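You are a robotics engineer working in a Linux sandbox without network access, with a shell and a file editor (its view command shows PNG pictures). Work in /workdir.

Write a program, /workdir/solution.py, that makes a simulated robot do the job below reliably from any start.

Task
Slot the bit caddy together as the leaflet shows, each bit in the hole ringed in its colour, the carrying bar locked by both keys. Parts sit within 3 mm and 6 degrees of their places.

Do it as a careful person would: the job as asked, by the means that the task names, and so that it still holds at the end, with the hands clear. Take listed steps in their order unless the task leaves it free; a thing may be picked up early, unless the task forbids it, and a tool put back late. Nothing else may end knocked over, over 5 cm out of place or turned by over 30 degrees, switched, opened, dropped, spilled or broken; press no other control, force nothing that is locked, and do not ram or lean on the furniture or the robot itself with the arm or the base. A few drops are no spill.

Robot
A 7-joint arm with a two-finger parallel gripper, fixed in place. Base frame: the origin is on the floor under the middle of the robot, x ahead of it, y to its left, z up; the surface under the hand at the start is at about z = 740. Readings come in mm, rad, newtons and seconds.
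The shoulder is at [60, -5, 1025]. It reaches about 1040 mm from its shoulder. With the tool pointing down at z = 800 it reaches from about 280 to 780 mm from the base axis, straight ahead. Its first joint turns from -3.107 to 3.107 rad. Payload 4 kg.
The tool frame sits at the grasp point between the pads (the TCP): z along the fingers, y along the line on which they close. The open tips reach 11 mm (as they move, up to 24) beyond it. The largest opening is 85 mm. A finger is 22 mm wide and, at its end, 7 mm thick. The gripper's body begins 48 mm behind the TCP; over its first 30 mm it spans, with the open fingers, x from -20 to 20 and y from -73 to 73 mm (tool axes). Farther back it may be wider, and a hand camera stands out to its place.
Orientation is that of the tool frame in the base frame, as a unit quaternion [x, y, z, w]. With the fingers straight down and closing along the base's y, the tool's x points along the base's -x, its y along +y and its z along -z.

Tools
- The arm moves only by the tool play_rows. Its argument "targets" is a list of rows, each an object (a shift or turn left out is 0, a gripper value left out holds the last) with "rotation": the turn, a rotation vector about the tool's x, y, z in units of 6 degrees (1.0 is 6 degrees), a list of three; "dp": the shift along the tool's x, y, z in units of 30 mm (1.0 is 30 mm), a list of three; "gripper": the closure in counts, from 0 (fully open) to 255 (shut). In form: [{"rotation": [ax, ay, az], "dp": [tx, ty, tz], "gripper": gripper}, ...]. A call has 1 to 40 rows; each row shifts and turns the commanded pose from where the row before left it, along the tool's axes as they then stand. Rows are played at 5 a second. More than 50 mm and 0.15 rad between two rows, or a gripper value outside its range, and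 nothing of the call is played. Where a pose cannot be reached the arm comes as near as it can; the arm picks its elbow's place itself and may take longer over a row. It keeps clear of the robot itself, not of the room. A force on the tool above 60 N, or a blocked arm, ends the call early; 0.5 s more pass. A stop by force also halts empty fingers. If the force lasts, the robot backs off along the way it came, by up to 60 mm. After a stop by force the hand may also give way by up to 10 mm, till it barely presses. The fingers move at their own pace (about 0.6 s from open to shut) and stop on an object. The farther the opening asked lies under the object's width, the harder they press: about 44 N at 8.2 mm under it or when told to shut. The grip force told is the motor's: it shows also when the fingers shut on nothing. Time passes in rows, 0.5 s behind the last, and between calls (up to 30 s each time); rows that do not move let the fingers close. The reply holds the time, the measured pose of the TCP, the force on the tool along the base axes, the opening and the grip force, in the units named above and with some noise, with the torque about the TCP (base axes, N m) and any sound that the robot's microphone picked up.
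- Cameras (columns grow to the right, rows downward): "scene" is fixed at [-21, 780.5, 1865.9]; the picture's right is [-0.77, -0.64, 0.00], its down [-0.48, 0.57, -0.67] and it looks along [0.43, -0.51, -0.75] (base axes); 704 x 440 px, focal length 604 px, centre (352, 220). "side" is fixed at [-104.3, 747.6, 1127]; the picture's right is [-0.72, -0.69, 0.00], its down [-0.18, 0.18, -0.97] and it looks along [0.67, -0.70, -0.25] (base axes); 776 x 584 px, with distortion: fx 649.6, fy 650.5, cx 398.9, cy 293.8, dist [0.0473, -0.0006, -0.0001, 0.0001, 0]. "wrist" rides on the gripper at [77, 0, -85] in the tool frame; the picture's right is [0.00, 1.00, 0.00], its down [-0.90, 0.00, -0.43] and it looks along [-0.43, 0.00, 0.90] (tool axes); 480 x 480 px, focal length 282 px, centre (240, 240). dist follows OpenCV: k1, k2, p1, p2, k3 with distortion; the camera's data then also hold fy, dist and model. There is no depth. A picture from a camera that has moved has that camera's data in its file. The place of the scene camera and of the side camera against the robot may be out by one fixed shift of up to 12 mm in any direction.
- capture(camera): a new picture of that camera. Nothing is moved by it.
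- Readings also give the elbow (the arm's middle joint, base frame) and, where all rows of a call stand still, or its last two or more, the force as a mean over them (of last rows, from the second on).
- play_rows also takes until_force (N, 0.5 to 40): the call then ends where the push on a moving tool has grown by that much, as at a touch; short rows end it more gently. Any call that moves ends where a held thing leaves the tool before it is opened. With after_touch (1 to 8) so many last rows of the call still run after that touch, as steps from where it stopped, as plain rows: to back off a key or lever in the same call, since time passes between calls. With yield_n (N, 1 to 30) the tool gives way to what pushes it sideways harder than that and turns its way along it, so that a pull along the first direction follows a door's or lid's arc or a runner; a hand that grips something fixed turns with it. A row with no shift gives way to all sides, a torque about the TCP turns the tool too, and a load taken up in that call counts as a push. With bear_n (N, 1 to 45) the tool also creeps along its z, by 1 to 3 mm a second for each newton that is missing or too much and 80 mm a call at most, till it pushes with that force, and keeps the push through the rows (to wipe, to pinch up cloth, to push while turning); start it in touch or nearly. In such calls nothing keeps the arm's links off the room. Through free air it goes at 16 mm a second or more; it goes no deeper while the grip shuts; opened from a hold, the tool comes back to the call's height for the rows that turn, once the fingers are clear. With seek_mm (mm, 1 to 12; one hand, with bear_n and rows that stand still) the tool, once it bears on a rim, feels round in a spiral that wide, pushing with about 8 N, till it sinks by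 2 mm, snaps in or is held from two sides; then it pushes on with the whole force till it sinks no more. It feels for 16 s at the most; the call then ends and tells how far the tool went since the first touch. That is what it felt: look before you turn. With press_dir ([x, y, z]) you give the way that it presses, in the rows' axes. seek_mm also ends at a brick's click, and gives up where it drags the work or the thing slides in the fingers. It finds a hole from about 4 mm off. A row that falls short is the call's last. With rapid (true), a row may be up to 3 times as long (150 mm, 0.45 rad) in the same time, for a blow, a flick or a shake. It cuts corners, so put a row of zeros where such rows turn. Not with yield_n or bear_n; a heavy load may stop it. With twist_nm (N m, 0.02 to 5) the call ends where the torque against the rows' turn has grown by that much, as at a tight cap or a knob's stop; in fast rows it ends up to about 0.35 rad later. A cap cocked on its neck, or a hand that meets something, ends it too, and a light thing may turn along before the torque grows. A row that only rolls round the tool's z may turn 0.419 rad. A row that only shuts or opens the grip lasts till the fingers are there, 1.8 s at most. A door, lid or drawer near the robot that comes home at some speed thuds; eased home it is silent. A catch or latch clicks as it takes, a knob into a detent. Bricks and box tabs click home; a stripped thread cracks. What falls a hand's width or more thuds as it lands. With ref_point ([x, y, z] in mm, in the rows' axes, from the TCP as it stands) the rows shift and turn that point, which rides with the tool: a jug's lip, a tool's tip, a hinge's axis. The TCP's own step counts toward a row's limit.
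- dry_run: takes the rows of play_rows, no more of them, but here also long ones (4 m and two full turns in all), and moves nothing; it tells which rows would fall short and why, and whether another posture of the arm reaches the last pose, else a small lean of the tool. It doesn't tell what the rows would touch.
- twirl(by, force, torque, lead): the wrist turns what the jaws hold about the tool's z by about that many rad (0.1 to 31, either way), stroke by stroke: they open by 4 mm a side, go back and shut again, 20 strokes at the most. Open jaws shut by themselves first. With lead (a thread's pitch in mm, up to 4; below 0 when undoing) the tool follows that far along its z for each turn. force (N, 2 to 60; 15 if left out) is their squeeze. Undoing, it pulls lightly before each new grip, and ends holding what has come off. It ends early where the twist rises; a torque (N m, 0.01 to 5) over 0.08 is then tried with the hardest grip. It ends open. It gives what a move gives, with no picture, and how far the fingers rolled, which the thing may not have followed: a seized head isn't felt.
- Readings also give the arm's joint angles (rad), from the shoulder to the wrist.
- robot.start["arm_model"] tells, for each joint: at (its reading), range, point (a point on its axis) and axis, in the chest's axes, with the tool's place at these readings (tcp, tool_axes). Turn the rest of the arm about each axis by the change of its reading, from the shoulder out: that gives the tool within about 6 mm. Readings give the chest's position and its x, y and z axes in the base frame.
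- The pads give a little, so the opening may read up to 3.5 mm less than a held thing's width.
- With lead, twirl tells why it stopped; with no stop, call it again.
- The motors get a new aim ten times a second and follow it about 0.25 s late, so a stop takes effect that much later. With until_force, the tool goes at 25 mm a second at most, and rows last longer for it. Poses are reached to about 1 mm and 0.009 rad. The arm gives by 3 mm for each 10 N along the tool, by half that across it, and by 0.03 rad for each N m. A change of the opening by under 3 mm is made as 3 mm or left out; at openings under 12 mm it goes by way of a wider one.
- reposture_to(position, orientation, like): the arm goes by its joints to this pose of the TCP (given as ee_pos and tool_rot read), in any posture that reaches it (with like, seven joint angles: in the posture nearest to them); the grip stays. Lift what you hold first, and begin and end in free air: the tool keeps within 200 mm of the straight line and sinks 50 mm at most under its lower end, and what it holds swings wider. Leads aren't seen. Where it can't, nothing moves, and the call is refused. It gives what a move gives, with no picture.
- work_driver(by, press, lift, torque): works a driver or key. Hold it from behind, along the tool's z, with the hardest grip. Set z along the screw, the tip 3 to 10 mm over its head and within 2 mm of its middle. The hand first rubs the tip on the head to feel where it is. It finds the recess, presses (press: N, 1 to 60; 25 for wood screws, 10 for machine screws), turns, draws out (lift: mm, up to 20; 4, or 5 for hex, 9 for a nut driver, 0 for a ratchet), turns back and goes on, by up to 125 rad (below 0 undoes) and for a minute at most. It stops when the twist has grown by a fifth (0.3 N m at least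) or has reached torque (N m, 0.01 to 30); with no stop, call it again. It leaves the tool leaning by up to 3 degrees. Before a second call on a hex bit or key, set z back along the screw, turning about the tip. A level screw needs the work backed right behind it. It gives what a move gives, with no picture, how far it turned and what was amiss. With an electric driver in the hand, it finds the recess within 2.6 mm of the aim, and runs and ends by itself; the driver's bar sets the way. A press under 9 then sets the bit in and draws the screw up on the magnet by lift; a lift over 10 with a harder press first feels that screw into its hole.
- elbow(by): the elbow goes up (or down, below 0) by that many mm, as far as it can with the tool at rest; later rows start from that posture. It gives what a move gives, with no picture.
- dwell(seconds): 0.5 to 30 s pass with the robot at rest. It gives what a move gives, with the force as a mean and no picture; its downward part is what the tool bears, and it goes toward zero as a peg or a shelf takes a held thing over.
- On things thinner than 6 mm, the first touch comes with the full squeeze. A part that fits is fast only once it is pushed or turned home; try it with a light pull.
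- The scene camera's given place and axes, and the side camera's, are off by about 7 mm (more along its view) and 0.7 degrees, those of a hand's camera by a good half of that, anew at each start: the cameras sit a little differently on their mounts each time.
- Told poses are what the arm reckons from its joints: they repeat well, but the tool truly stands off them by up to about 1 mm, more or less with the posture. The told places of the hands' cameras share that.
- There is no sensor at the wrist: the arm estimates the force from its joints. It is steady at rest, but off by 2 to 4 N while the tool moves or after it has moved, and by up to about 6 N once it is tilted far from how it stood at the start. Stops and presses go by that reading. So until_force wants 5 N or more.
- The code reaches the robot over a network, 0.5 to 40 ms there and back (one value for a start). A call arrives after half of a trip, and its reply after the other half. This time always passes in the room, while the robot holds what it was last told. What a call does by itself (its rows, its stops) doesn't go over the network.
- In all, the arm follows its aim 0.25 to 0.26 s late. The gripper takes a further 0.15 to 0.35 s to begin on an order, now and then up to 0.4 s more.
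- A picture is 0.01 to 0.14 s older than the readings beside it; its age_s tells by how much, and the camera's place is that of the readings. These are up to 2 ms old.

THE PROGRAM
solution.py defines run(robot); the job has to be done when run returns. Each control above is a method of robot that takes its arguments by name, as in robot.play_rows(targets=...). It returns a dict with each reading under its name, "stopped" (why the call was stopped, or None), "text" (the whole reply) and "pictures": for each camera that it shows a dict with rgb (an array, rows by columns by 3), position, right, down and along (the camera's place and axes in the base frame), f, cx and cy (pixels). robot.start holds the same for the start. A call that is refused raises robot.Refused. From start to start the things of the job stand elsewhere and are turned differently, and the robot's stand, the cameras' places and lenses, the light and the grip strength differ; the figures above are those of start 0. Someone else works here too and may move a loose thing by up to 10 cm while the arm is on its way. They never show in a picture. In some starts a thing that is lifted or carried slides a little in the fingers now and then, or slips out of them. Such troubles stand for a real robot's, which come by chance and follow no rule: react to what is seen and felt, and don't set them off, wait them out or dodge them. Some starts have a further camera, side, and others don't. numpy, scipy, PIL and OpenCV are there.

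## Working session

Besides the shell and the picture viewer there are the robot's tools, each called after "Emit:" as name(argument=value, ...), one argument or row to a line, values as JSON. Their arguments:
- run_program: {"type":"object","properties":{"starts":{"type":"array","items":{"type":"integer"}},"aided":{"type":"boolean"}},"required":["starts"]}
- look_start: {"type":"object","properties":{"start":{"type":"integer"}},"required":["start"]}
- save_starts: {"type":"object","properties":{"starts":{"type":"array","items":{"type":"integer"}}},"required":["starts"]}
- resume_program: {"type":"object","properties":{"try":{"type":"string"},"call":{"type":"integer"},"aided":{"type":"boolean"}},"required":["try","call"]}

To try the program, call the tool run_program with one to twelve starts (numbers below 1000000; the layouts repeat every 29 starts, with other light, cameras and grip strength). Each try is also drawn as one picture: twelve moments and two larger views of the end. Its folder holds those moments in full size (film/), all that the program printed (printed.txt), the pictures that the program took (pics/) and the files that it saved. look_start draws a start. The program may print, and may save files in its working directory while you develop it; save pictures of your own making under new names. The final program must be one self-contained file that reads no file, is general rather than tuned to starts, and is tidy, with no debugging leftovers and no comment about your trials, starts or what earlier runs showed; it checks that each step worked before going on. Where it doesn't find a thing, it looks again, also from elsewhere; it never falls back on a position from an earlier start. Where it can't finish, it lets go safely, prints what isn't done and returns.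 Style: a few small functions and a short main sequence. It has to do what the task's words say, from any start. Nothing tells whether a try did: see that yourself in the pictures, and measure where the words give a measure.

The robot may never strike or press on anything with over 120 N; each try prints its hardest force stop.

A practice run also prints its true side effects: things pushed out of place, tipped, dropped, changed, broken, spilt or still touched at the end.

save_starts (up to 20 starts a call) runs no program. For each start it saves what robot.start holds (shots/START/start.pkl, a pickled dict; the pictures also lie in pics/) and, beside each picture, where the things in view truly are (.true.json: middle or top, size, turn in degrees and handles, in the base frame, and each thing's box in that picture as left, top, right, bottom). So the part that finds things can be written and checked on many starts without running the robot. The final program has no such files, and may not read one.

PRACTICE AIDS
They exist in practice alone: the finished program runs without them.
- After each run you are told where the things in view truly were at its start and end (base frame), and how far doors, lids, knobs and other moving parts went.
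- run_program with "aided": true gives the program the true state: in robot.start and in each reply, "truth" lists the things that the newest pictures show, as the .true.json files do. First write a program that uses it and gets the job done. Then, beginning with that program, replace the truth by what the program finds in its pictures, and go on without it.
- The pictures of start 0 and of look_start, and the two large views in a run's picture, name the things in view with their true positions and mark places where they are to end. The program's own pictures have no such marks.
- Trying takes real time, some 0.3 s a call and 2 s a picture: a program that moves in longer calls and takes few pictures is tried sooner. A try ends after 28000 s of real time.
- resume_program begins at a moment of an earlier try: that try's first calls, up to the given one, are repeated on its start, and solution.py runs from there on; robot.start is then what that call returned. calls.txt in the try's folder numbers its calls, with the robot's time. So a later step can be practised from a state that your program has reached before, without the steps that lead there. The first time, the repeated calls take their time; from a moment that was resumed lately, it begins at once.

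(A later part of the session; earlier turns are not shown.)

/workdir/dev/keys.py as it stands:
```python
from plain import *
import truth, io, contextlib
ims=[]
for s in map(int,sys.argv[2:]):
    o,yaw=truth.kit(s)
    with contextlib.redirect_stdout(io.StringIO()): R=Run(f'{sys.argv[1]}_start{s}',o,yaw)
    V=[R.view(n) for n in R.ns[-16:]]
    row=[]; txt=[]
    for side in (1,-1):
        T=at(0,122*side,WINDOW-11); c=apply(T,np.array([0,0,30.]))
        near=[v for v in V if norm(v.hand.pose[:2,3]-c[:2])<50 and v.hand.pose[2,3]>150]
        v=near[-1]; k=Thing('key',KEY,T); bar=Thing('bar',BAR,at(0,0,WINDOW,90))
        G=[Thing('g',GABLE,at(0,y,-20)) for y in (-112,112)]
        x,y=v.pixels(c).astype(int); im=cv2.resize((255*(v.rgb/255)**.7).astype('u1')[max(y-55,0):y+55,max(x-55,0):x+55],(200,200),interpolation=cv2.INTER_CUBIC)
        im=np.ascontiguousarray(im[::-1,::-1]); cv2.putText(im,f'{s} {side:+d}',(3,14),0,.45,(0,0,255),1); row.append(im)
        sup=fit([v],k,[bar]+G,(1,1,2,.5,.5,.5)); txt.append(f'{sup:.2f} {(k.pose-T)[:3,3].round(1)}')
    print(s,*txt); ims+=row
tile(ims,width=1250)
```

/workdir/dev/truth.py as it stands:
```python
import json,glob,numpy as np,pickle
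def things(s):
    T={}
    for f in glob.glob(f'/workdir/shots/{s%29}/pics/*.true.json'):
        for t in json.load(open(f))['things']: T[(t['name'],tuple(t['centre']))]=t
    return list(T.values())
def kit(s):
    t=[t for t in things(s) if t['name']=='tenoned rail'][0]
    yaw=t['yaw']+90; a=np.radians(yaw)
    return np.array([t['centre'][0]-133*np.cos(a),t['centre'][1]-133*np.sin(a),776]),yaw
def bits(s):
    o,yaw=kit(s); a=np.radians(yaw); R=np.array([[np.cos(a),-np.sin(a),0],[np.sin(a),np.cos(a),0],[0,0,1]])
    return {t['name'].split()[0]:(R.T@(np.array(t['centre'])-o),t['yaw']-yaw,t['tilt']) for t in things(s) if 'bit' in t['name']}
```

Emit:
run_program(
  starts=[520,521,522,523,524,525,526,527,528,529],
  aided=false,
)

```text
start 520: the program ran to its end; ended at 1780 s after 910 calls; force stops 0; side effects: none; picture: runs/029_start520/film.png
truly, at the start (base frame, mm): gable end middle [545.0, 410.0, 826.0], turned 0.0 degrees; long side rail middle [670.0, 295.0, 772.0], turned -90.0 degrees; gable end middle [545.0, 355.0, 826.0], turned 0.0 degrees; long side rail middle [730.0, 295.0, 772.0], turned -90.0 degrees; tenoned rail middle [733.0, -15.0, 782.0], turned -90.0 degrees; cross divider middle [545.0, 300.0, 772.0], turned 0.0 degrees; cross divider middle [545.0, 247.0, 772.0], turned 0.0 degrees; cross divider middle [545.0, 194.0, 772.0], turned 0.0 degrees; white boring bit middle [665.0, -294.0, 795.0], turned -90.0 degrees; yellow boring bit middle [595.0, -356.0, 795.0], turned -90.0 degrees; orange boring bit middle [665.0, -418.0, 795.0], turned -90.0 degrees; red boring bit middle [595.0, -232.0, 795.0], turned -90.0 degrees; green boring bit middle [537.0, -411.0, 760.0], turned 171.0 degrees; blue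 boring bit middle [722.0, -215.0, 761.0], turned 60.0 degrees; purple boring bit middle [595.0, -294.0, 795.0], turned -90.0 degrees; black boring bit middle [719.0, -360.0, 764.0], turned 12.0 degrees
truly, at the end (base frame, mm): gable end middle [600.0, 97.0, 830.0], turned 0.0 degrees; long side rail middle [544.0, -15.0, 796.0], turned 90.0 degrees; gable end middle [601.0, -127.0, 830.0], turned 0.0 degrees; long side rail middle [656.0, -15.0, 796.0], turned 90.0 degrees; tenoned rail middle [600.0, -15.0, 786.0], turned -90.0 degrees; cross divider middle [601.0, -15.0, 796.0], turned 0.0 degrees; cross divider middle [601.0, -71.0, 796.0], turned 0.0 degrees; cross divider middle [600.0, 41.0, 796.0], turned 0.0 degrees; white boring bit middle [665.0, -294.0, 795.0], turned -90.0 degrees; yellow boring bit middle [595.0, -356.0, 795.0], turned -90.0 degrees; orange boring bit middle [665.0, -418.0, 795.0], turned -90.0 degrees; red boring bit middle [595.0, -232.0, 795.0], turned -90.0 degrees; green boring bit middle [595.0, -419.0, 795.0], turned 71.0 degrees; blue boring bit middle [666.0, -232.0, 795.0], turned 11.0 degrees; purple boring bit middle [595.0, -294.0, 795.0], turned -90.0 degrees; black boring bit middle [547.0, -240.0, 764.0], turned -33.0 degrees
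Trying again: the black does not go in.
Trying again: the fingers met something at the black.
Trying again: the green slipped.
Trying again: the fingers met something at the black.
Trying again: the fingers met something at the black.
Trying again: the fingers met something at the black.
Trying again: the divider slipped.
Trying again: the divider slipped.
Trying again: the fingers met something at the black.
Trying again: the fingers met something at the black.
Trying again: the fingers met something at the black.
Trying again: the fingers met something at the black.
Trying again: the fingers met something at the black.
Trying again: the fingers met something at the black.
Trying again: the fingers met something at the black.
Trying again: the fingers met something at the black.
Trying again: the fingers met something at the black.
Trying again: the fingers met something at the black.
Trying again: the fingers met something at the black.
Trying again: the fingers met something at the black.
Stopped: the black could not be put in. Not in place: black, purple, blue, green, red, orange, yellow, white, bar, key, key

start 521: the program ran to its end; ended at 1431 s after 733 calls; force stops 0; side effects: none; picture: runs/029_start521/film.png
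truly, at the start (base frame, mm): gable end middle [445.0, 360.0, 826.0], turned 0.0 degrees; long side rail middle [570.0, 245.0, 772.0], turned -90.0 degrees; gable end middle [445.0, 305.0, 826.0], turned 0.0 degrees; long side rail middle [630.0, 245.0, 772.0], turned -90.0 degrees; tenoned rail middle [633.0, -65.0, 782.0], turned -90.0 degrees; cross divider middle [445.0, 250.0, 772.0], turned 0.0 degrees; cross divider middle [445.0, 197.0, 772.0], turned 0.0 degrees; cross divider middle [445.0, 144.0, 772.0], turned 0.0 degrees; white boring bit middle [565.0, -344.0, 795.0], turned -90.0 degrees; yellow boring bit middle [495.0, -406.0, 795.0], turned -90.0 degrees; orange boring bit middle [565.0, -468.0, 795.0], turned -90.0 degrees; red boring bit middle [495.0, -282.0, 795.0], turned -90.0 degrees; green boring bit middle [452.0, -486.0, 760.0], turned 175.0 degrees; blue boring bit middle [598.0, -287.0, 761.0], turned 7.0 degrees; purple boring bit middle [448.0, -329.0, 762.0], turned -149.0 degrees; black boring bit middle [663.0, -431.0, 757.0], turned 97.0 degrees
truly, at the end (base frame, mm): gable end middle [500.0, 47.0, 830.0], turned 0.0 degrees; long side rail middle [444.0, -65.0, 796.0], turned 90.0 degrees; gable end middle [500.0, -177.0, 830.0], turned 0.0 degrees; long side rail middle [556.0, -65.0, 796.0], turned 90.0 degrees; tenoned rail middle [500.0, -65.0, 786.0], turned -90.0 degrees; cross divider middle [500.0, -9.0, 796.0], turned 0.0 degrees; cross divider middle [501.0, -121.0, 796.0], turned 0.0 degrees; cross divider middle [501.0, -65.0, 796.0], turned 0.0 degrees; white boring bit middle [473.0, 19.0, 799.0], turned -165.0 degrees; yellow boring bit middle [472.0, -37.0, 799.0], turned -60.0 degrees; orange boring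 bit middle [473.0, -93.0, 799.0], turned -60.0 degrees; red boring bit middle [472.0, -149.0, 799.0], turned 60.0 degrees; green boring bit middle [528.0, 19.0, 799.0], turned 71.0 degrees; blue boring bit middle [529.0, -37.0, 799.0], turned -35.0 degrees; purple boring bit middle [527.0, -94.0, 800.0], turned 98.0 degrees; black boring bit middle [529.0, -149.0, 799.0], turned 153.0 degrees
The caddy is complete.

start 522: the program ran to its end; ended at 1187 s after 653 calls; force stops 0; side effects: none; picture: runs/029_start522/film.png
truly, at the start (base frame, mm): gable end middle [495.0, 460.0, 826.0], turned 0.0 degrees; long side rail middle [620.0, 345.0, 772.0], turned -90.0 degrees; gable end middle [495.0, 405.0, 826.0], turned 0.0 degrees; long side rail middle [680.0, 345.0, 772.0], turned -90.0 degrees; tenoned rail middle [683.0, 35.0, 782.0], turned -90.0 degrees; cross divider middle [495.0, 350.0, 772.0], turned 0.0 degrees; cross divider middle [495.0, 297.0, 772.0], turned 0.0 degrees; cross divider middle [495.0, 244.0, 772.0], turned 0.0 degrees; white boring bit middle [615.0, -244.0, 795.0], turned -90.0 degrees; yellow boring bit middle [545.0, -306.0, 795.0], turned -90.0 degrees; orange boring bit middle [615.0, -368.0, 795.0], turned -90.0 degrees; red boring bit middle [545.0, -182.0, 795.0], turned -90.0 degrees; green boring bit middle [552.0, -408.0, 760.0], turned -100.0 degrees; blue boring bit middle [670.0, -160.0, 761.0], turned 137.0 degrees; purple boring bit middle [545.0, -244.0, 795.0], turned -90.0 degrees; black boring bit middle [615.0, -306.0, 795.0], turned -90.0 degrees
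truly, at the end (base frame, mm): gable end middle [551.0, 147.0, 830.0], turned 0.0 degrees; long side rail middle [495.0, 36.0, 796.0], turned -90.0 degrees; gable end middle [551.0, -77.0, 830.0], turned 0.0 degrees; long side rail middle [607.0, 36.0, 796.0], turned -90.0 degrees; tenoned rail middle [551.0, 36.0, 786.0], turned -90.0 degrees; cross divider middle [551.0, 35.0, 796.0], turned 0.0 degrees; cross divider middle [551.0, -20.0, 796.0], turned 0.0 degrees; cross divider middle [551.0, 91.0, 796.0], turned 0.0 degrees; white boring bit middle [523.0, 119.0, 799.0], turned -168.0 degrees; yellow boring bit middle [522.0, 63.0, 799.0], turned -75.0 degrees; orange boring bit middle [523.0, 7.0, 799.0], turned -60.0 degrees; red boring bit middle [523.0, -49.0, 799.0], turned 0.0 degrees; green boring bit middle [579.0, 120.0, 799.0], turned -116.0 degrees; blue boring bit middle [579.0, 64.0, 799.0], turned 160.0 degrees; purple boring bit middle [579.0, 8.0, 799.0], turned -75.0 degrees; black boring bit middle [579.0, -49.0, 799.0], turned 15.0 degrees
The caddy is complete.

start 523: the program ran to its end; ended at 1194 s after 661 calls; force stops 0; side effects: none; picture: runs/029_start523/film.png
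truly, at the start (base frame, mm): gable end middle [495.0, 360.0, 826.0], turned 0.0 degrees; long side rail middle [620.0, 245.0, 772.0], turned -90.0 degrees; gable end middle [495.0, 305.0, 826.0], turned 0.0 degrees; long side rail middle [680.0, 245.0, 772.0], turned -90.0 degrees; tenoned rail middle [683.0, -65.0, 782.0], turned -90.0 degrees; cross divider middle [495.0, 250.0, 772.0], turned 0.0 degrees; cross divider middle [495.0, 197.0, 772.0], turned 0.0 degrees; cross divider middle [495.0, 144.0, 772.0], turned 0.0 degrees; white boring bit middle [615.0, -344.0, 795.0], turned -90.0 degrees; yellow boring bit middle [545.0, -406.0, 795.0], turned -90.0 degrees; orange boring bit middle [615.0, -468.0, 795.0], turned -90.0 degrees; red boring bit middle [545.0, -282.0, 795.0], turned -90.0 degrees; green boring bit middle [477.0, -507.0, 758.0], turned 170.0 degrees; blue boring bit middle [666.0, -278.0, 761.0], turned -2.0 degrees; purple boring bit middle [494.0, -316.0, 762.0], turned -168.0 degrees; black boring bit middle [666.0, -368.0, 764.0], turned -42.0 degrees
truly, at the end (base frame, mm): gable end middle [551.0, 47.0, 830.0], turned 0.0 degrees; long side rail middle [607.0, -65.0, 796.0], turned 90.0 degrees; gable end middle [551.0, -177.0, 830.0], turned 0.0 degrees; long side rail middle [495.0, -65.0, 796.0], turned 90.0 degrees; tenoned rail middle [551.0, -65.0, 786.0], turned -90.0 degrees; cross divider middle [551.0, -9.0, 796.0], turned 0.0 degrees; cross divider middle [551.0, -121.0, 796.0], turned 0.0 degrees; cross divider middle [551.0, -65.0, 796.0], turned 0.0 degrees; white boring bit middle [523.0, 19.0, 799.0], turned -135.0 degrees; yellow boring bit middle [523.0, -37.0, 799.0], turned -60.0 degrees; orange boring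 bit middle [523.0, -93.0, 799.0], turned -90.0 degrees; red boring bit middle [523.0, -149.0, 799.0], turned 0.0 degrees; green boring bit middle [579.0, 19.0, 799.0], turned 55.0 degrees; blue boring bit middle [579.0, -37.0, 799.0], turned 3.0 degrees; purple boring bit middle [579.0, -93.0, 799.0], turned 91.0 degrees; black boring bit middle [579.0, -149.0, 799.0], turned -35.0 degrees
The caddy is complete.

start 524: the program ran to its end; ended at 1109 s after 615 calls; force stops 0; side effects: none; picture: runs/029_start524/film.png
truly, at the start (base frame, mm): gable end middle [495.0, 360.0, 826.0], turned 0.0 degrees; long side rail middle [620.0, 245.0, 772.0], turned -90.0 degrees; gable end middle [495.0, 305.0, 826.0], turned 0.0 degrees; long side rail middle [680.0, 245.0, 772.0], turned -90.0 degrees; tenoned rail middle [683.0, -65.0, 782.0], turned -90.0 degrees; cross divider middle [495.0, 250.0, 772.0], turned 0.0 degrees; cross divider middle [495.0, 197.0, 772.0], turned 0.0 degrees; cross divider middle [495.0, 144.0, 772.0], turned 0.0 degrees; white boring bit middle [615.0, -344.0, 795.0], turned -90.0 degrees; yellow boring bit middle [545.0, -406.0, 795.0], turned -90.0 degrees; orange boring bit middle [615.0, -468.0, 795.0], turned -90.0 degrees; red boring bit middle [545.0, -282.0, 795.0], turned -90.0 degrees; green boring bit middle [501.0, -486.0, 760.0], turned 47.0 degrees; blue boring bit middle [615.0, -282.0, 795.0], turned -90.0 degrees; purple boring bit middle [502.0, -328.0, 762.0], turned -1.0 degrees; black boring bit middle [640.0, -416.0, 795.0], turned -5.0 degrees
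truly, at the end (base frame, mm): gable end middle [551.0, 48.0, 830.0], turned 0.0 degrees; long side rail middle [495.0, -64.0, 796.0], turned 90.0 degrees; gable end middle [550.0, -176.0, 830.0], turned 0.0 degrees; long side rail middle [607.0, -64.0, 796.0], turned 90.0 degrees; tenoned rail middle [551.0, -64.0, 786.0], turned -90.0 degrees; cross divider middle [551.0, -64.0, 796.0], turned 0.0 degrees; cross divider middle [551.0, -120.0, 796.0], turned 0.0 degrees; cross divider middle [551.0, -8.0, 796.0], turned 0.0 degrees; white boring bit middle [523.0, 19.0, 799.0], turned -150.0 degrees; yellow boring bit middle [523.0, -37.0, 799.0], turned -45.0 degrees; orange boring bit middle [523.0, -93.0, 799.0], turned -90.0 degrees; red boring bit middle [523.0, -149.0, 799.0], turned 0.0 degrees; green boring bit middle [579.0, 19.0, 799.0], turned 58.0 degrees; blue boring bit middle [578.0, -36.0, 799.0], turned -60.0 degrees; purple boring bit middle [579.0, -92.0, 799.0], turned 114.0 degrees; black boring bit middle [578.0, -148.0, 799.0], turned -35.0 degrees
The caddy is complete.

start 525: the program ran to its end; ended at 1507 s after 781 calls; force stops 0; side effects: none; picture: runs/029_start525/film.png
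truly, at the start (base frame, mm): gable end middle [95.0, 605.0, 826.0], turned 45.0 degrees; long side rail middle [265.0, 612.0, 772.0], turned -45.0 degrees; gable end middle [134.0, 566.0, 826.0], turned 45.0 degrees; long side rail middle [308.0, 654.0, 772.0], turned -45.0 degrees; tenoned rail middle [529.0, 437.0, 782.0], turned -45.0 degrees; cross divider middle [173.0, 527.0, 772.0], turned 45.0 degrees; cross divider middle [211.0, 489.0, 772.0], turned 45.0 degrees; cross divider middle [248.0, 452.0, 772.0], turned 45.0 degrees; white boring bit middle [678.0, 192.0, 795.0], turned -45.0 degrees; yellow boring bit middle [672.0, 98.0, 795.0], turned -45.0 degrees; orange boring bit middle [766.0, 104.0, 795.0], turned -45.0 degrees; red boring bit middle [585.0, 186.0, 795.0], turned -45.0 degrees; green boring bit middle [665.0, 55.0, 760.0], turned -137.0 degrees; blue boring bit middle [692.0, 277.0, 760.0], turned -88.0 degrees; purple boring bit middle [570.0, 131.0, 762.0], turned 41.0 degrees; black boring bit middle [776.0, 214.0, 757.0], turned -2.0 degrees
truly, at the end (base frame, mm): gable end middle [514.0, 264.0, 830.0], turned 45.0 degrees; long side rail middle [395.0, 304.0, 796.0], turned 135.0 degrees; gable end middle [356.0, 423.0, 830.0], turned 45.0 degrees; long side rail middle [474.0, 383.0, 796.0], turned 135.0 degrees; tenoned rail middle [435.0, 344.0, 786.0], turned -45.0 degrees; cross divider middle [395.0, 383.0, 796.0], turned 45.0 degrees; cross divider middle [475.0, 304.0, 796.0], turned 45.0 degrees; cross divider middle [435.0, 344.0, 796.0], turned 45.0 degrees; white boring bit middle [356.0, 383.0, 799.0], turned -90.0 degrees; yellow boring bit middle [396.0, 343.0, 799.0], turned -30.0 degrees; orange boring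 bit middle [435.0, 304.0, 799.0], turned -57.0 degrees; red boring bit middle [475.0, 265.0, 799.0], turned 31.0 degrees; green boring bit middle [396.0, 423.0, 799.0], turned 128.0 degrees; blue boring bit middle [435.0, 383.0, 799.0], turned 99.0 degrees; purple boring bit middle [475.0, 345.0, 800.0], turned 152.0 degrees; black boring bit middle [515.0, 304.0, 799.0], turned 26.0 degrees
Trying again: the fingers met something at the purple.
Trying again: the blue slipped.
The caddy is complete.

start 526: the program ran to its end; ended at 1076 s after 611 calls; force stops 0; side effects: none; picture: runs/029_start526/film.png
truly, at the start (base frame, mm): gable end middle [495.0, 510.0, 826.0], turned 0.0 degrees; long side rail middle [620.0, 395.0, 772.0], turned -90.0 degrees; gable end middle [495.0, 455.0, 826.0], turned 0.0 degrees; long side rail middle [680.0, 395.0, 772.0], turned -90.0 degrees; tenoned rail middle [683.0, 85.0, 782.0], turned -90.0 degrees; cross divider middle [495.0, 400.0, 772.0], turned 0.0 degrees; cross divider middle [495.0, 347.0, 772.0], turned 0.0 degrees; cross divider middle [495.0, 294.0, 772.0], turned 0.0 degrees; white boring bit middle [615.0, -194.0, 795.0], turned -90.0 degrees; yellow boring bit middle [545.0, -256.0, 795.0], turned -90.0 degrees; orange boring bit middle [615.0, -318.0, 795.0], turned -90.0 degrees; red boring bit middle [545.0, -132.0, 795.0], turned -90.0 degrees; green boring bit middle [463.0, -294.0, 760.0], turned -32.0 degrees; blue boring bit middle [658.0, -152.0, 761.0], turned 23.0 degrees; purple boring bit middle [545.0, -194.0, 795.0], turned -90.0 degrees; black boring bit middle [615.0, -256.0, 795.0], turned -90.0 degrees
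truly, at the end (base frame, mm): gable end middle [551.0, 197.0, 830.0], turned 0.0 degrees; long side rail middle [495.0, 86.0, 796.0], turned -90.0 degrees; gable end middle [551.0, -26.0, 830.0], turned 0.0 degrees; long side rail middle [607.0, 86.0, 796.0], turned -90.0 degrees; tenoned rail middle [551.0, 86.0, 786.0], turned -90.0 degrees; cross divider middle [551.0, 142.0, 796.0], turned 0.0 degrees; cross divider middle [551.0, 86.0, 796.0], turned 0.0 degrees; cross divider middle [551.0, 30.0, 796.0], turned 0.0 degrees; white boring bit middle [523.0, 170.0, 799.0], turned -150.0 degrees; yellow boring bit middle [522.0, 113.0, 799.0], turned -45.0 degrees; orange boring bit middle [523.0, 57.0, 799.0], turned -45.0 degrees; red boring bit middle [523.0, 2.0, 799.0], turned 0.0 degrees; green boring bit middle [578.0, 169.0, 799.0], turned 50.0 degrees; blue boring bit middle [578.0, 113.0, 799.0], turned 27.0 degrees; purple boring bit middle [579.0, 58.0, 799.0], turned -60.0 degrees; black boring bit middle [579.0, 1.0, 799.0], turned 15.0 degrees
The caddy is complete.

start 527: the program ran to its end; ended at 1172 s after 644 calls; force stops 0; side effects: none; picture: runs/029_start527/film.png
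truly, at the start (base frame, mm): gable end middle [495.0, 460.0, 826.0], turned 0.0 degrees; long side rail middle [620.0, 345.0, 772.0], turned -90.0 degrees; gable end middle [495.0, 405.0, 826.0], turned 0.0 degrees; long side rail middle [680.0, 345.0, 772.0], turned -90.0 degrees; tenoned rail middle [683.0, 35.0, 782.0], turned -90.0 degrees; cross divider middle [495.0, 350.0, 772.0], turned 0.0 degrees; cross divider middle [495.0, 297.0, 772.0], turned 0.0 degrees; cross divider middle [495.0, 244.0, 772.0], turned 0.0 degrees; white boring bit middle [615.0, -244.0, 795.0], turned -90.0 degrees; yellow boring bit middle [545.0, -306.0, 795.0], turned -90.0 degrees; orange boring bit middle [615.0, -368.0, 795.0], turned -90.0 degrees; red boring bit middle [545.0, -182.0, 795.0], turned -90.0 degrees; green boring bit middle [514.0, -402.0, 760.0], turned -135.0 degrees; blue boring bit middle [663.0, -178.0, 761.0], turned -128.0 degrees; purple boring bit middle [545.0, -244.0, 795.0], turned -90.0 degrees; black boring bit middle [667.0, -302.0, 764.0], turned -178.0 degrees
truly, at the end (base frame, mm): gable end middle [550.0, 148.0, 830.0], turned 0.0 degrees; long side rail middle [494.0, 36.0, 796.0], turned -90.0 degrees; gable end middle [550.0, -76.0, 830.0], turned 0.0 degrees; long side rail middle [606.0, 36.0, 796.0], turned -90.0 degrees; tenoned rail middle [550.0, 36.0, 786.0], turned -90.0 degrees; cross divider middle [550.0, -20.0, 796.0], turned 0.0 degrees; cross divider middle [550.0, 36.0, 796.0], turned 0.0 degrees; cross divider middle [550.0, 92.0, 796.0], turned 0.0 degrees; white boring bit middle [522.0, 119.0, 799.0], turned -150.0 degrees; yellow boring bit middle [522.0, 64.0, 799.0], turned -60.0 degrees; orange boring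 bit middle [523.0, 8.0, 799.0], turned -45.0 degrees; red boring bit middle [522.0, -48.0, 799.0], turned 30.0 degrees; green boring bit middle [578.0, 120.0, 799.0], turned -56.0 degrees; blue boring bit middle [579.0, 64.0, 799.0], turned 136.0 degrees; purple boring bit middle [578.0, 8.0, 799.0], turned -75.0 degrees; black boring bit middle [579.0, -48.0, 799.0], turned -170.0 degrees
The caddy is complete.

start 528: the program ran to its end; ended at 1559 s after 834 calls; force stops 0; side effects: none; picture: runs/029_start528/film.png
truly, at the start (base frame, mm): gable end middle [495.0, 460.0, 826.0], turned 0.0 degrees; long side rail middle [620.0, 345.0, 772.0], turned -90.0 degrees; gable end middle [495.0, 405.0, 826.0], turned 0.0 degrees; long side rail middle [680.0, 345.0, 772.0], turned -90.0 degrees; tenoned rail middle [683.0, 35.0, 782.0], turned -90.0 degrees; cross divider middle [495.0, 350.0, 772.0], turned 0.0 degrees; cross divider middle [495.0, 297.0, 772.0], turned 0.0 degrees; cross divider middle [495.0, 244.0, 772.0], turned 0.0 degrees; white boring bit middle [615.0, -244.0, 795.0], turned -90.0 degrees; yellow boring bit middle [545.0, -306.0, 795.0], turned -90.0 degrees; orange boring bit middle [615.0, -368.0, 795.0], turned -90.0 degrees; red boring bit middle [545.0, -182.0, 795.0], turned -90.0 degrees; green boring bit middle [458.0, -422.0, 756.0], turned 29.0 degrees; blue boring bit middle [615.0, -182.0, 795.0], turned -90.0 degrees; purple boring bit middle [545.0, -244.0, 795.0], turned -90.0 degrees; black boring bit middle [615.0, -306.0, 795.0], turned -90.0 degrees
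truly, at the end (base frame, mm): gable end middle [551.0, 148.0, 830.0], turned 0.0 degrees; long side rail middle [495.0, 36.0, 796.0], turned -90.0 degrees; gable end middle [550.0, -76.0, 830.0], turned 0.0 degrees; long side rail middle [607.0, 36.0, 796.0], turned -90.0 degrees; tenoned rail middle [551.0, 36.0, 786.0], turned -90.0 degrees; cross divider middle [551.0, 36.0, 796.0], turned 0.0 degrees; cross divider middle [551.0, -20.0, 796.0], turned 0.0 degrees; cross divider middle [551.0, 92.0, 796.0], turned -180.0 degrees; white boring bit middle [523.0, 119.0, 799.0], turned -165.0 degrees; yellow boring bit middle [523.0, 63.0, 799.0], turned -75.0 degrees; orange boring bit middle [523.0, 7.0, 799.0], turned -60.0 degrees; red boring bit middle [523.0, -49.0, 799.0], turned 0.0 degrees; green boring bit middle [578.0, 119.0, 799.0], turned 27.0 degrees; blue boring bit middle [579.0, 63.0, 799.0], turned -90.0 degrees; purple boring bit middle [577.0, 9.0, 800.0], turned -60.0 degrees; black boring bit middle [579.0, -49.0, 799.0], turned 15.0 degrees
Trying again: there is no room to take the side rail.
Trying again: the divider slipped.
Trying again: the divider is not where it was.
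Trying again: the divider slipped.
Trying again: the arm was stopped on its way.
The caddy is complete.

start 529: the program ran to its end; ended at 1220 s after 684 calls; force stops 0; side effects: none; picture: runs/029_start529/film.png
truly, at the start (base frame, mm): gable end middle [569.0, -60.0, 826.0], turned -45.0 degrees; long side rail middle [576.0, -230.0, 772.0], turned -135.0 degrees; gable end middle [530.0, -99.0, 826.0], turned -45.0 degrees; long side rail middle [619.0, -272.0, 772.0], turned -135.0 degrees; tenoned rail middle [402.0, -494.0, 782.0], turned -135.0 degrees; cross divider middle [491.0, -138.0, 772.0], turned -45.0 degrees; cross divider middle [454.0, -175.0, 772.0], turned -45.0 degrees; cross divider middle [416.0, -213.0, 772.0], turned -45.0 degrees; white boring bit middle [156.0, -643.0, 795.0], turned -135.0 degrees; yellow boring bit middle [63.0, -637.0, 795.0], turned -135.0 degrees; orange boring bit middle [68.0, -730.0, 795.0], turned -135.0 degrees; red boring bit middle [150.0, -549.0, 795.0], turned -135.0 degrees; green boring bit middle [-2.0, -709.0, 760.0], turned -133.0 degrees; blue boring bit middle [200.0, -599.0, 795.0], turned -135.0 degrees; purple boring bit middle [67.0, -563.0, 762.0], turned -40.0 degrees; black boring bit middle [180.0, -730.0, 757.0], turned 5.0 degrees
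truly, at the end (base frame, mm): gable end middle [387.0, -321.0, 830.0], turned -45.0 degrees; long side rail middle [268.0, -360.0, 796.0], turned 45.0 degrees; gable end middle [229.0, -479.0, 830.0], turned -45.0 degrees; long side rail middle [348.0, -440.0, 796.0], turned 45.0 degrees; tenoned rail middle [308.0, -400.0, 786.0], turned -135.0 degrees; cross divider middle [308.0, -400.0, 796.0], turned -45.0 degrees; cross divider middle [268.0, -440.0, 796.0], turned -45.0 degrees; cross divider middle [348.0, -361.0, 796.0], turned -45.0 degrees; white boring bit middle [347.0, -321.0, 799.0], turned 165.0 degrees; yellow boring bit middle [308.0, -361.0, 799.0], turned -105.0 degrees; orange boring bit middle [268.0, -400.0, 799.0], turned -135.0 degrees; red boring bit middle [228.0, -440.0, 799.0], turned 32.0 degrees; green boring bit middle [386.0, -361.0, 799.0], turned 4.0 degrees; blue boring bit middle [347.0, -401.0, 799.0], turned -90.0 degrees; purple boring bit middle [308.0, -440.0, 799.0], turned 106.0 degrees; black boring bit middle [268.0, -480.0, 799.0], turned 163.0 degrees
The caddy is complete.
```

```bash
cd /workdir; cat dev/pics.py; python dev/pics.py 029_start520 list 1700 1790 | head -30
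```

```text
# usage: pics.py RUNDIR list FROM TO | tile n,n,n [size]
import sys,glob,json,numpy as np,cv2
d='/workdir/runs/'+sys.argv[1]
files=sorted(glob.glob(d+'/pics/*_wrist.json'),key=lambda f:int(f.split('/')[-1].split('_')[0]))[1:]
calls=[l.split() for l in open(d+'/calls.txt')]
caps=[(int(c[0]),float(c[1])) for c in calls if c[3]=='capture']
if sys.argv[2]=='list':
    a,b=float(sys.argv[3]),float(sys.argv[4]); off=len(caps)-len(files)
    for i,f in enumerate(files):
        n,t=caps[i+off]
        if a<=t<=b:
            j=json.load(open(f)); print(f.split('/')[-1][:-11],'call',n,t,np.round(j['position']),np.round(j['along'],2))
else:
    size=int(sys.argv[4]) if len(sys.argv)>4 else 320; ims=[]
    for n in sys.argv[3].split(','):
        im=cv2.resize(cv2.imread(f'{d}/pics/{int(n):03d}_wrist.png'),(size,size),interpolation=cv2.INTER_AREA); cv2.putText(im,n,(4,16),0,.5,(255,255,0),1); ims.append(im)
    k=min(len(ims),1280//size)
    while len(ims)%k: ims.append(0*ims[0])
    cv2.imwrite('/tmp/a.png',np.vstack([np.hstack(ims[i:i+k]) for i in range(0,len(ims),k)]))
929 call 873 1702.8 [ 465. -409.  849.] [ 0.37  0.78 -0.5 ]
936 call 880 1716.3 [ 490. -314. 1046.] [-0.01 -0.01 -1.  ]
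938 call 882 1718.4 [ 490. -195. 1046.] [-0.01 -0.   -1.  ]
940 call 884 1720.6 [ 590. -194. 1046.] [-0.01 -0.   -1.  ]
942 call 886 1722.8 [ 590. -315. 1046.] [-0.01  0.   -1.  ]
945 call 888 1739.3 [ 427. -403.  878.] [ 0.36  0.78 -0.51]
947 call 890 1741.3 [ 488. -377.  909.] [ 0.36  0.78 -0.52]
949 call 892 1743.2 [ 490. -460.  907.] [ 0.36  0.78 -0.52]
953 call 896 1752.0 [ 466. -407.  845.] [ 0.37  0.78 -0.5 ]
960 call 903 1765.0 [ 490. -315. 1046.] [-0.01  0.   -1.  ]
962 call 905 1767.2 [ 490. -196. 1046.] [-0.01  0.   -1.  ]
964 call 907 1769.3 [ 589. -195. 1046.] [-0.01 -0.   -1.  ]
966 call 909 1771.5 [ 590. -315. 1046.] [-0.01 -0.   -1.  ]
```

```bash
cd /workdir; python dev/pics.py 029_start520 tile 964,945,949,953 300; sed -n 886,903p runs/029_start520/calls.txt | tr '\n' ';'; python dev/pics.py 029_start520 list 1400 1700 | awk '$0 ~ /8[0-9][0-9]\.\]/' | cut -c1-70 | tail -22
```

```text
886 1722.8 s capture;887 1739.3 s play_rows;888 1739.3 s capture;889 1741.3 s play_rows;890 1741.3 s capture;891 1743.2 s play_rows;892 1743.2 s capture;893 1748.5 s play_rows;894 1749.9 s play_rows;895 1752.0 s play_rows;896 1752.0 s capture;897 1754.3 s play_rows;898 1755.6 s play_rows;899 1757.1 s play_rows;900 1758.5 s play_rows;901 1759.8 s play_rows;902 1765.0 s play_rows;903 1765.0 s capture;780 call 727 1406.0 [ 425. -401.  875.] [ 0.38  0.78 -0.5 ]
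788 call 735 1417.8 [ 468. -405.  847.] [ 0.37  0.78 -0.5 ]
812 call 758 1466.0 [ 479. -387.  880.] [ 0.29  0.64 -0.71]
859 call 804 1559.5 [ 478. -388.  884.] [ 0.29  0.64 -0.71]
882 call 827 1607.5 [ 461. -372.  886.] [ 0.41  0.58 -0.7 ]
906 call 850 1655.5 [ 460. -373.  880.] [ 0.42  0.58 -0.7 ]
921 call 865 1690.2 [ 424. -407.  876.] [ 0.36  0.78 -0.51]
```

View /tmp/a.png

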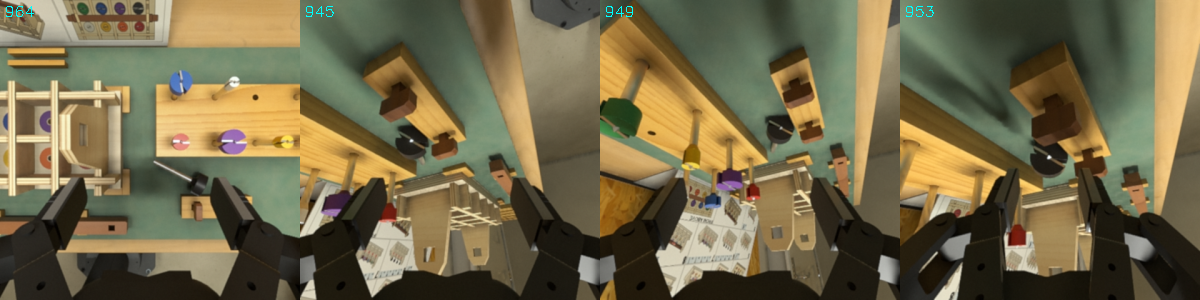

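```bash
cd /workdir; ls; cmp solution.py solution_028.py && echo same; cd dev; python keys.py 029 521 522 523 524 525 526 527 528 529
```

```text
__pycache__
build.sh
dev
pics
runs
shots
solution.py
solution_028.py
src
src_014
src_015
src_016
src_017
src_019
src_020
src_023
src_026
src_028
start0
tab.py
same
521 0.94 [-0.  -0.9 -0.3] 0.95 [ 0.5 -0.4 -1.1]
522 0.97 [ 0.7  0.2 -1.3] 0.97 [ 0.1  1.1 -0.1]
523 0.89 [ 1.5 -0.6 -0.7] 0.94 [ 0.9  0.1 -0.6]
524 0.98 [ 0.6 -0.2 -1. ] 0.92 [ 0.5  0.3 -0.3]
525 0.95 [ 1.4 -0.1 -0.7] 0.94 [ 0.4  0.2 -0.8]
526 0.95 [ 0.8 -0.8  0.2] 1.00 [ 1.3 -1.  -1.5]
527 0.97 [ 1.1  0.2 -0.5] 0.98 [1.7 1.5 0.3]
528 1.00 [ 1.9  0.4 -1.4] 0.95 [ 0.8  0.8 -0.1]
529 0.99 [ 0.6 -0.7 -0.1] 0.91 [-0.1 -0.6 -1.4]
```

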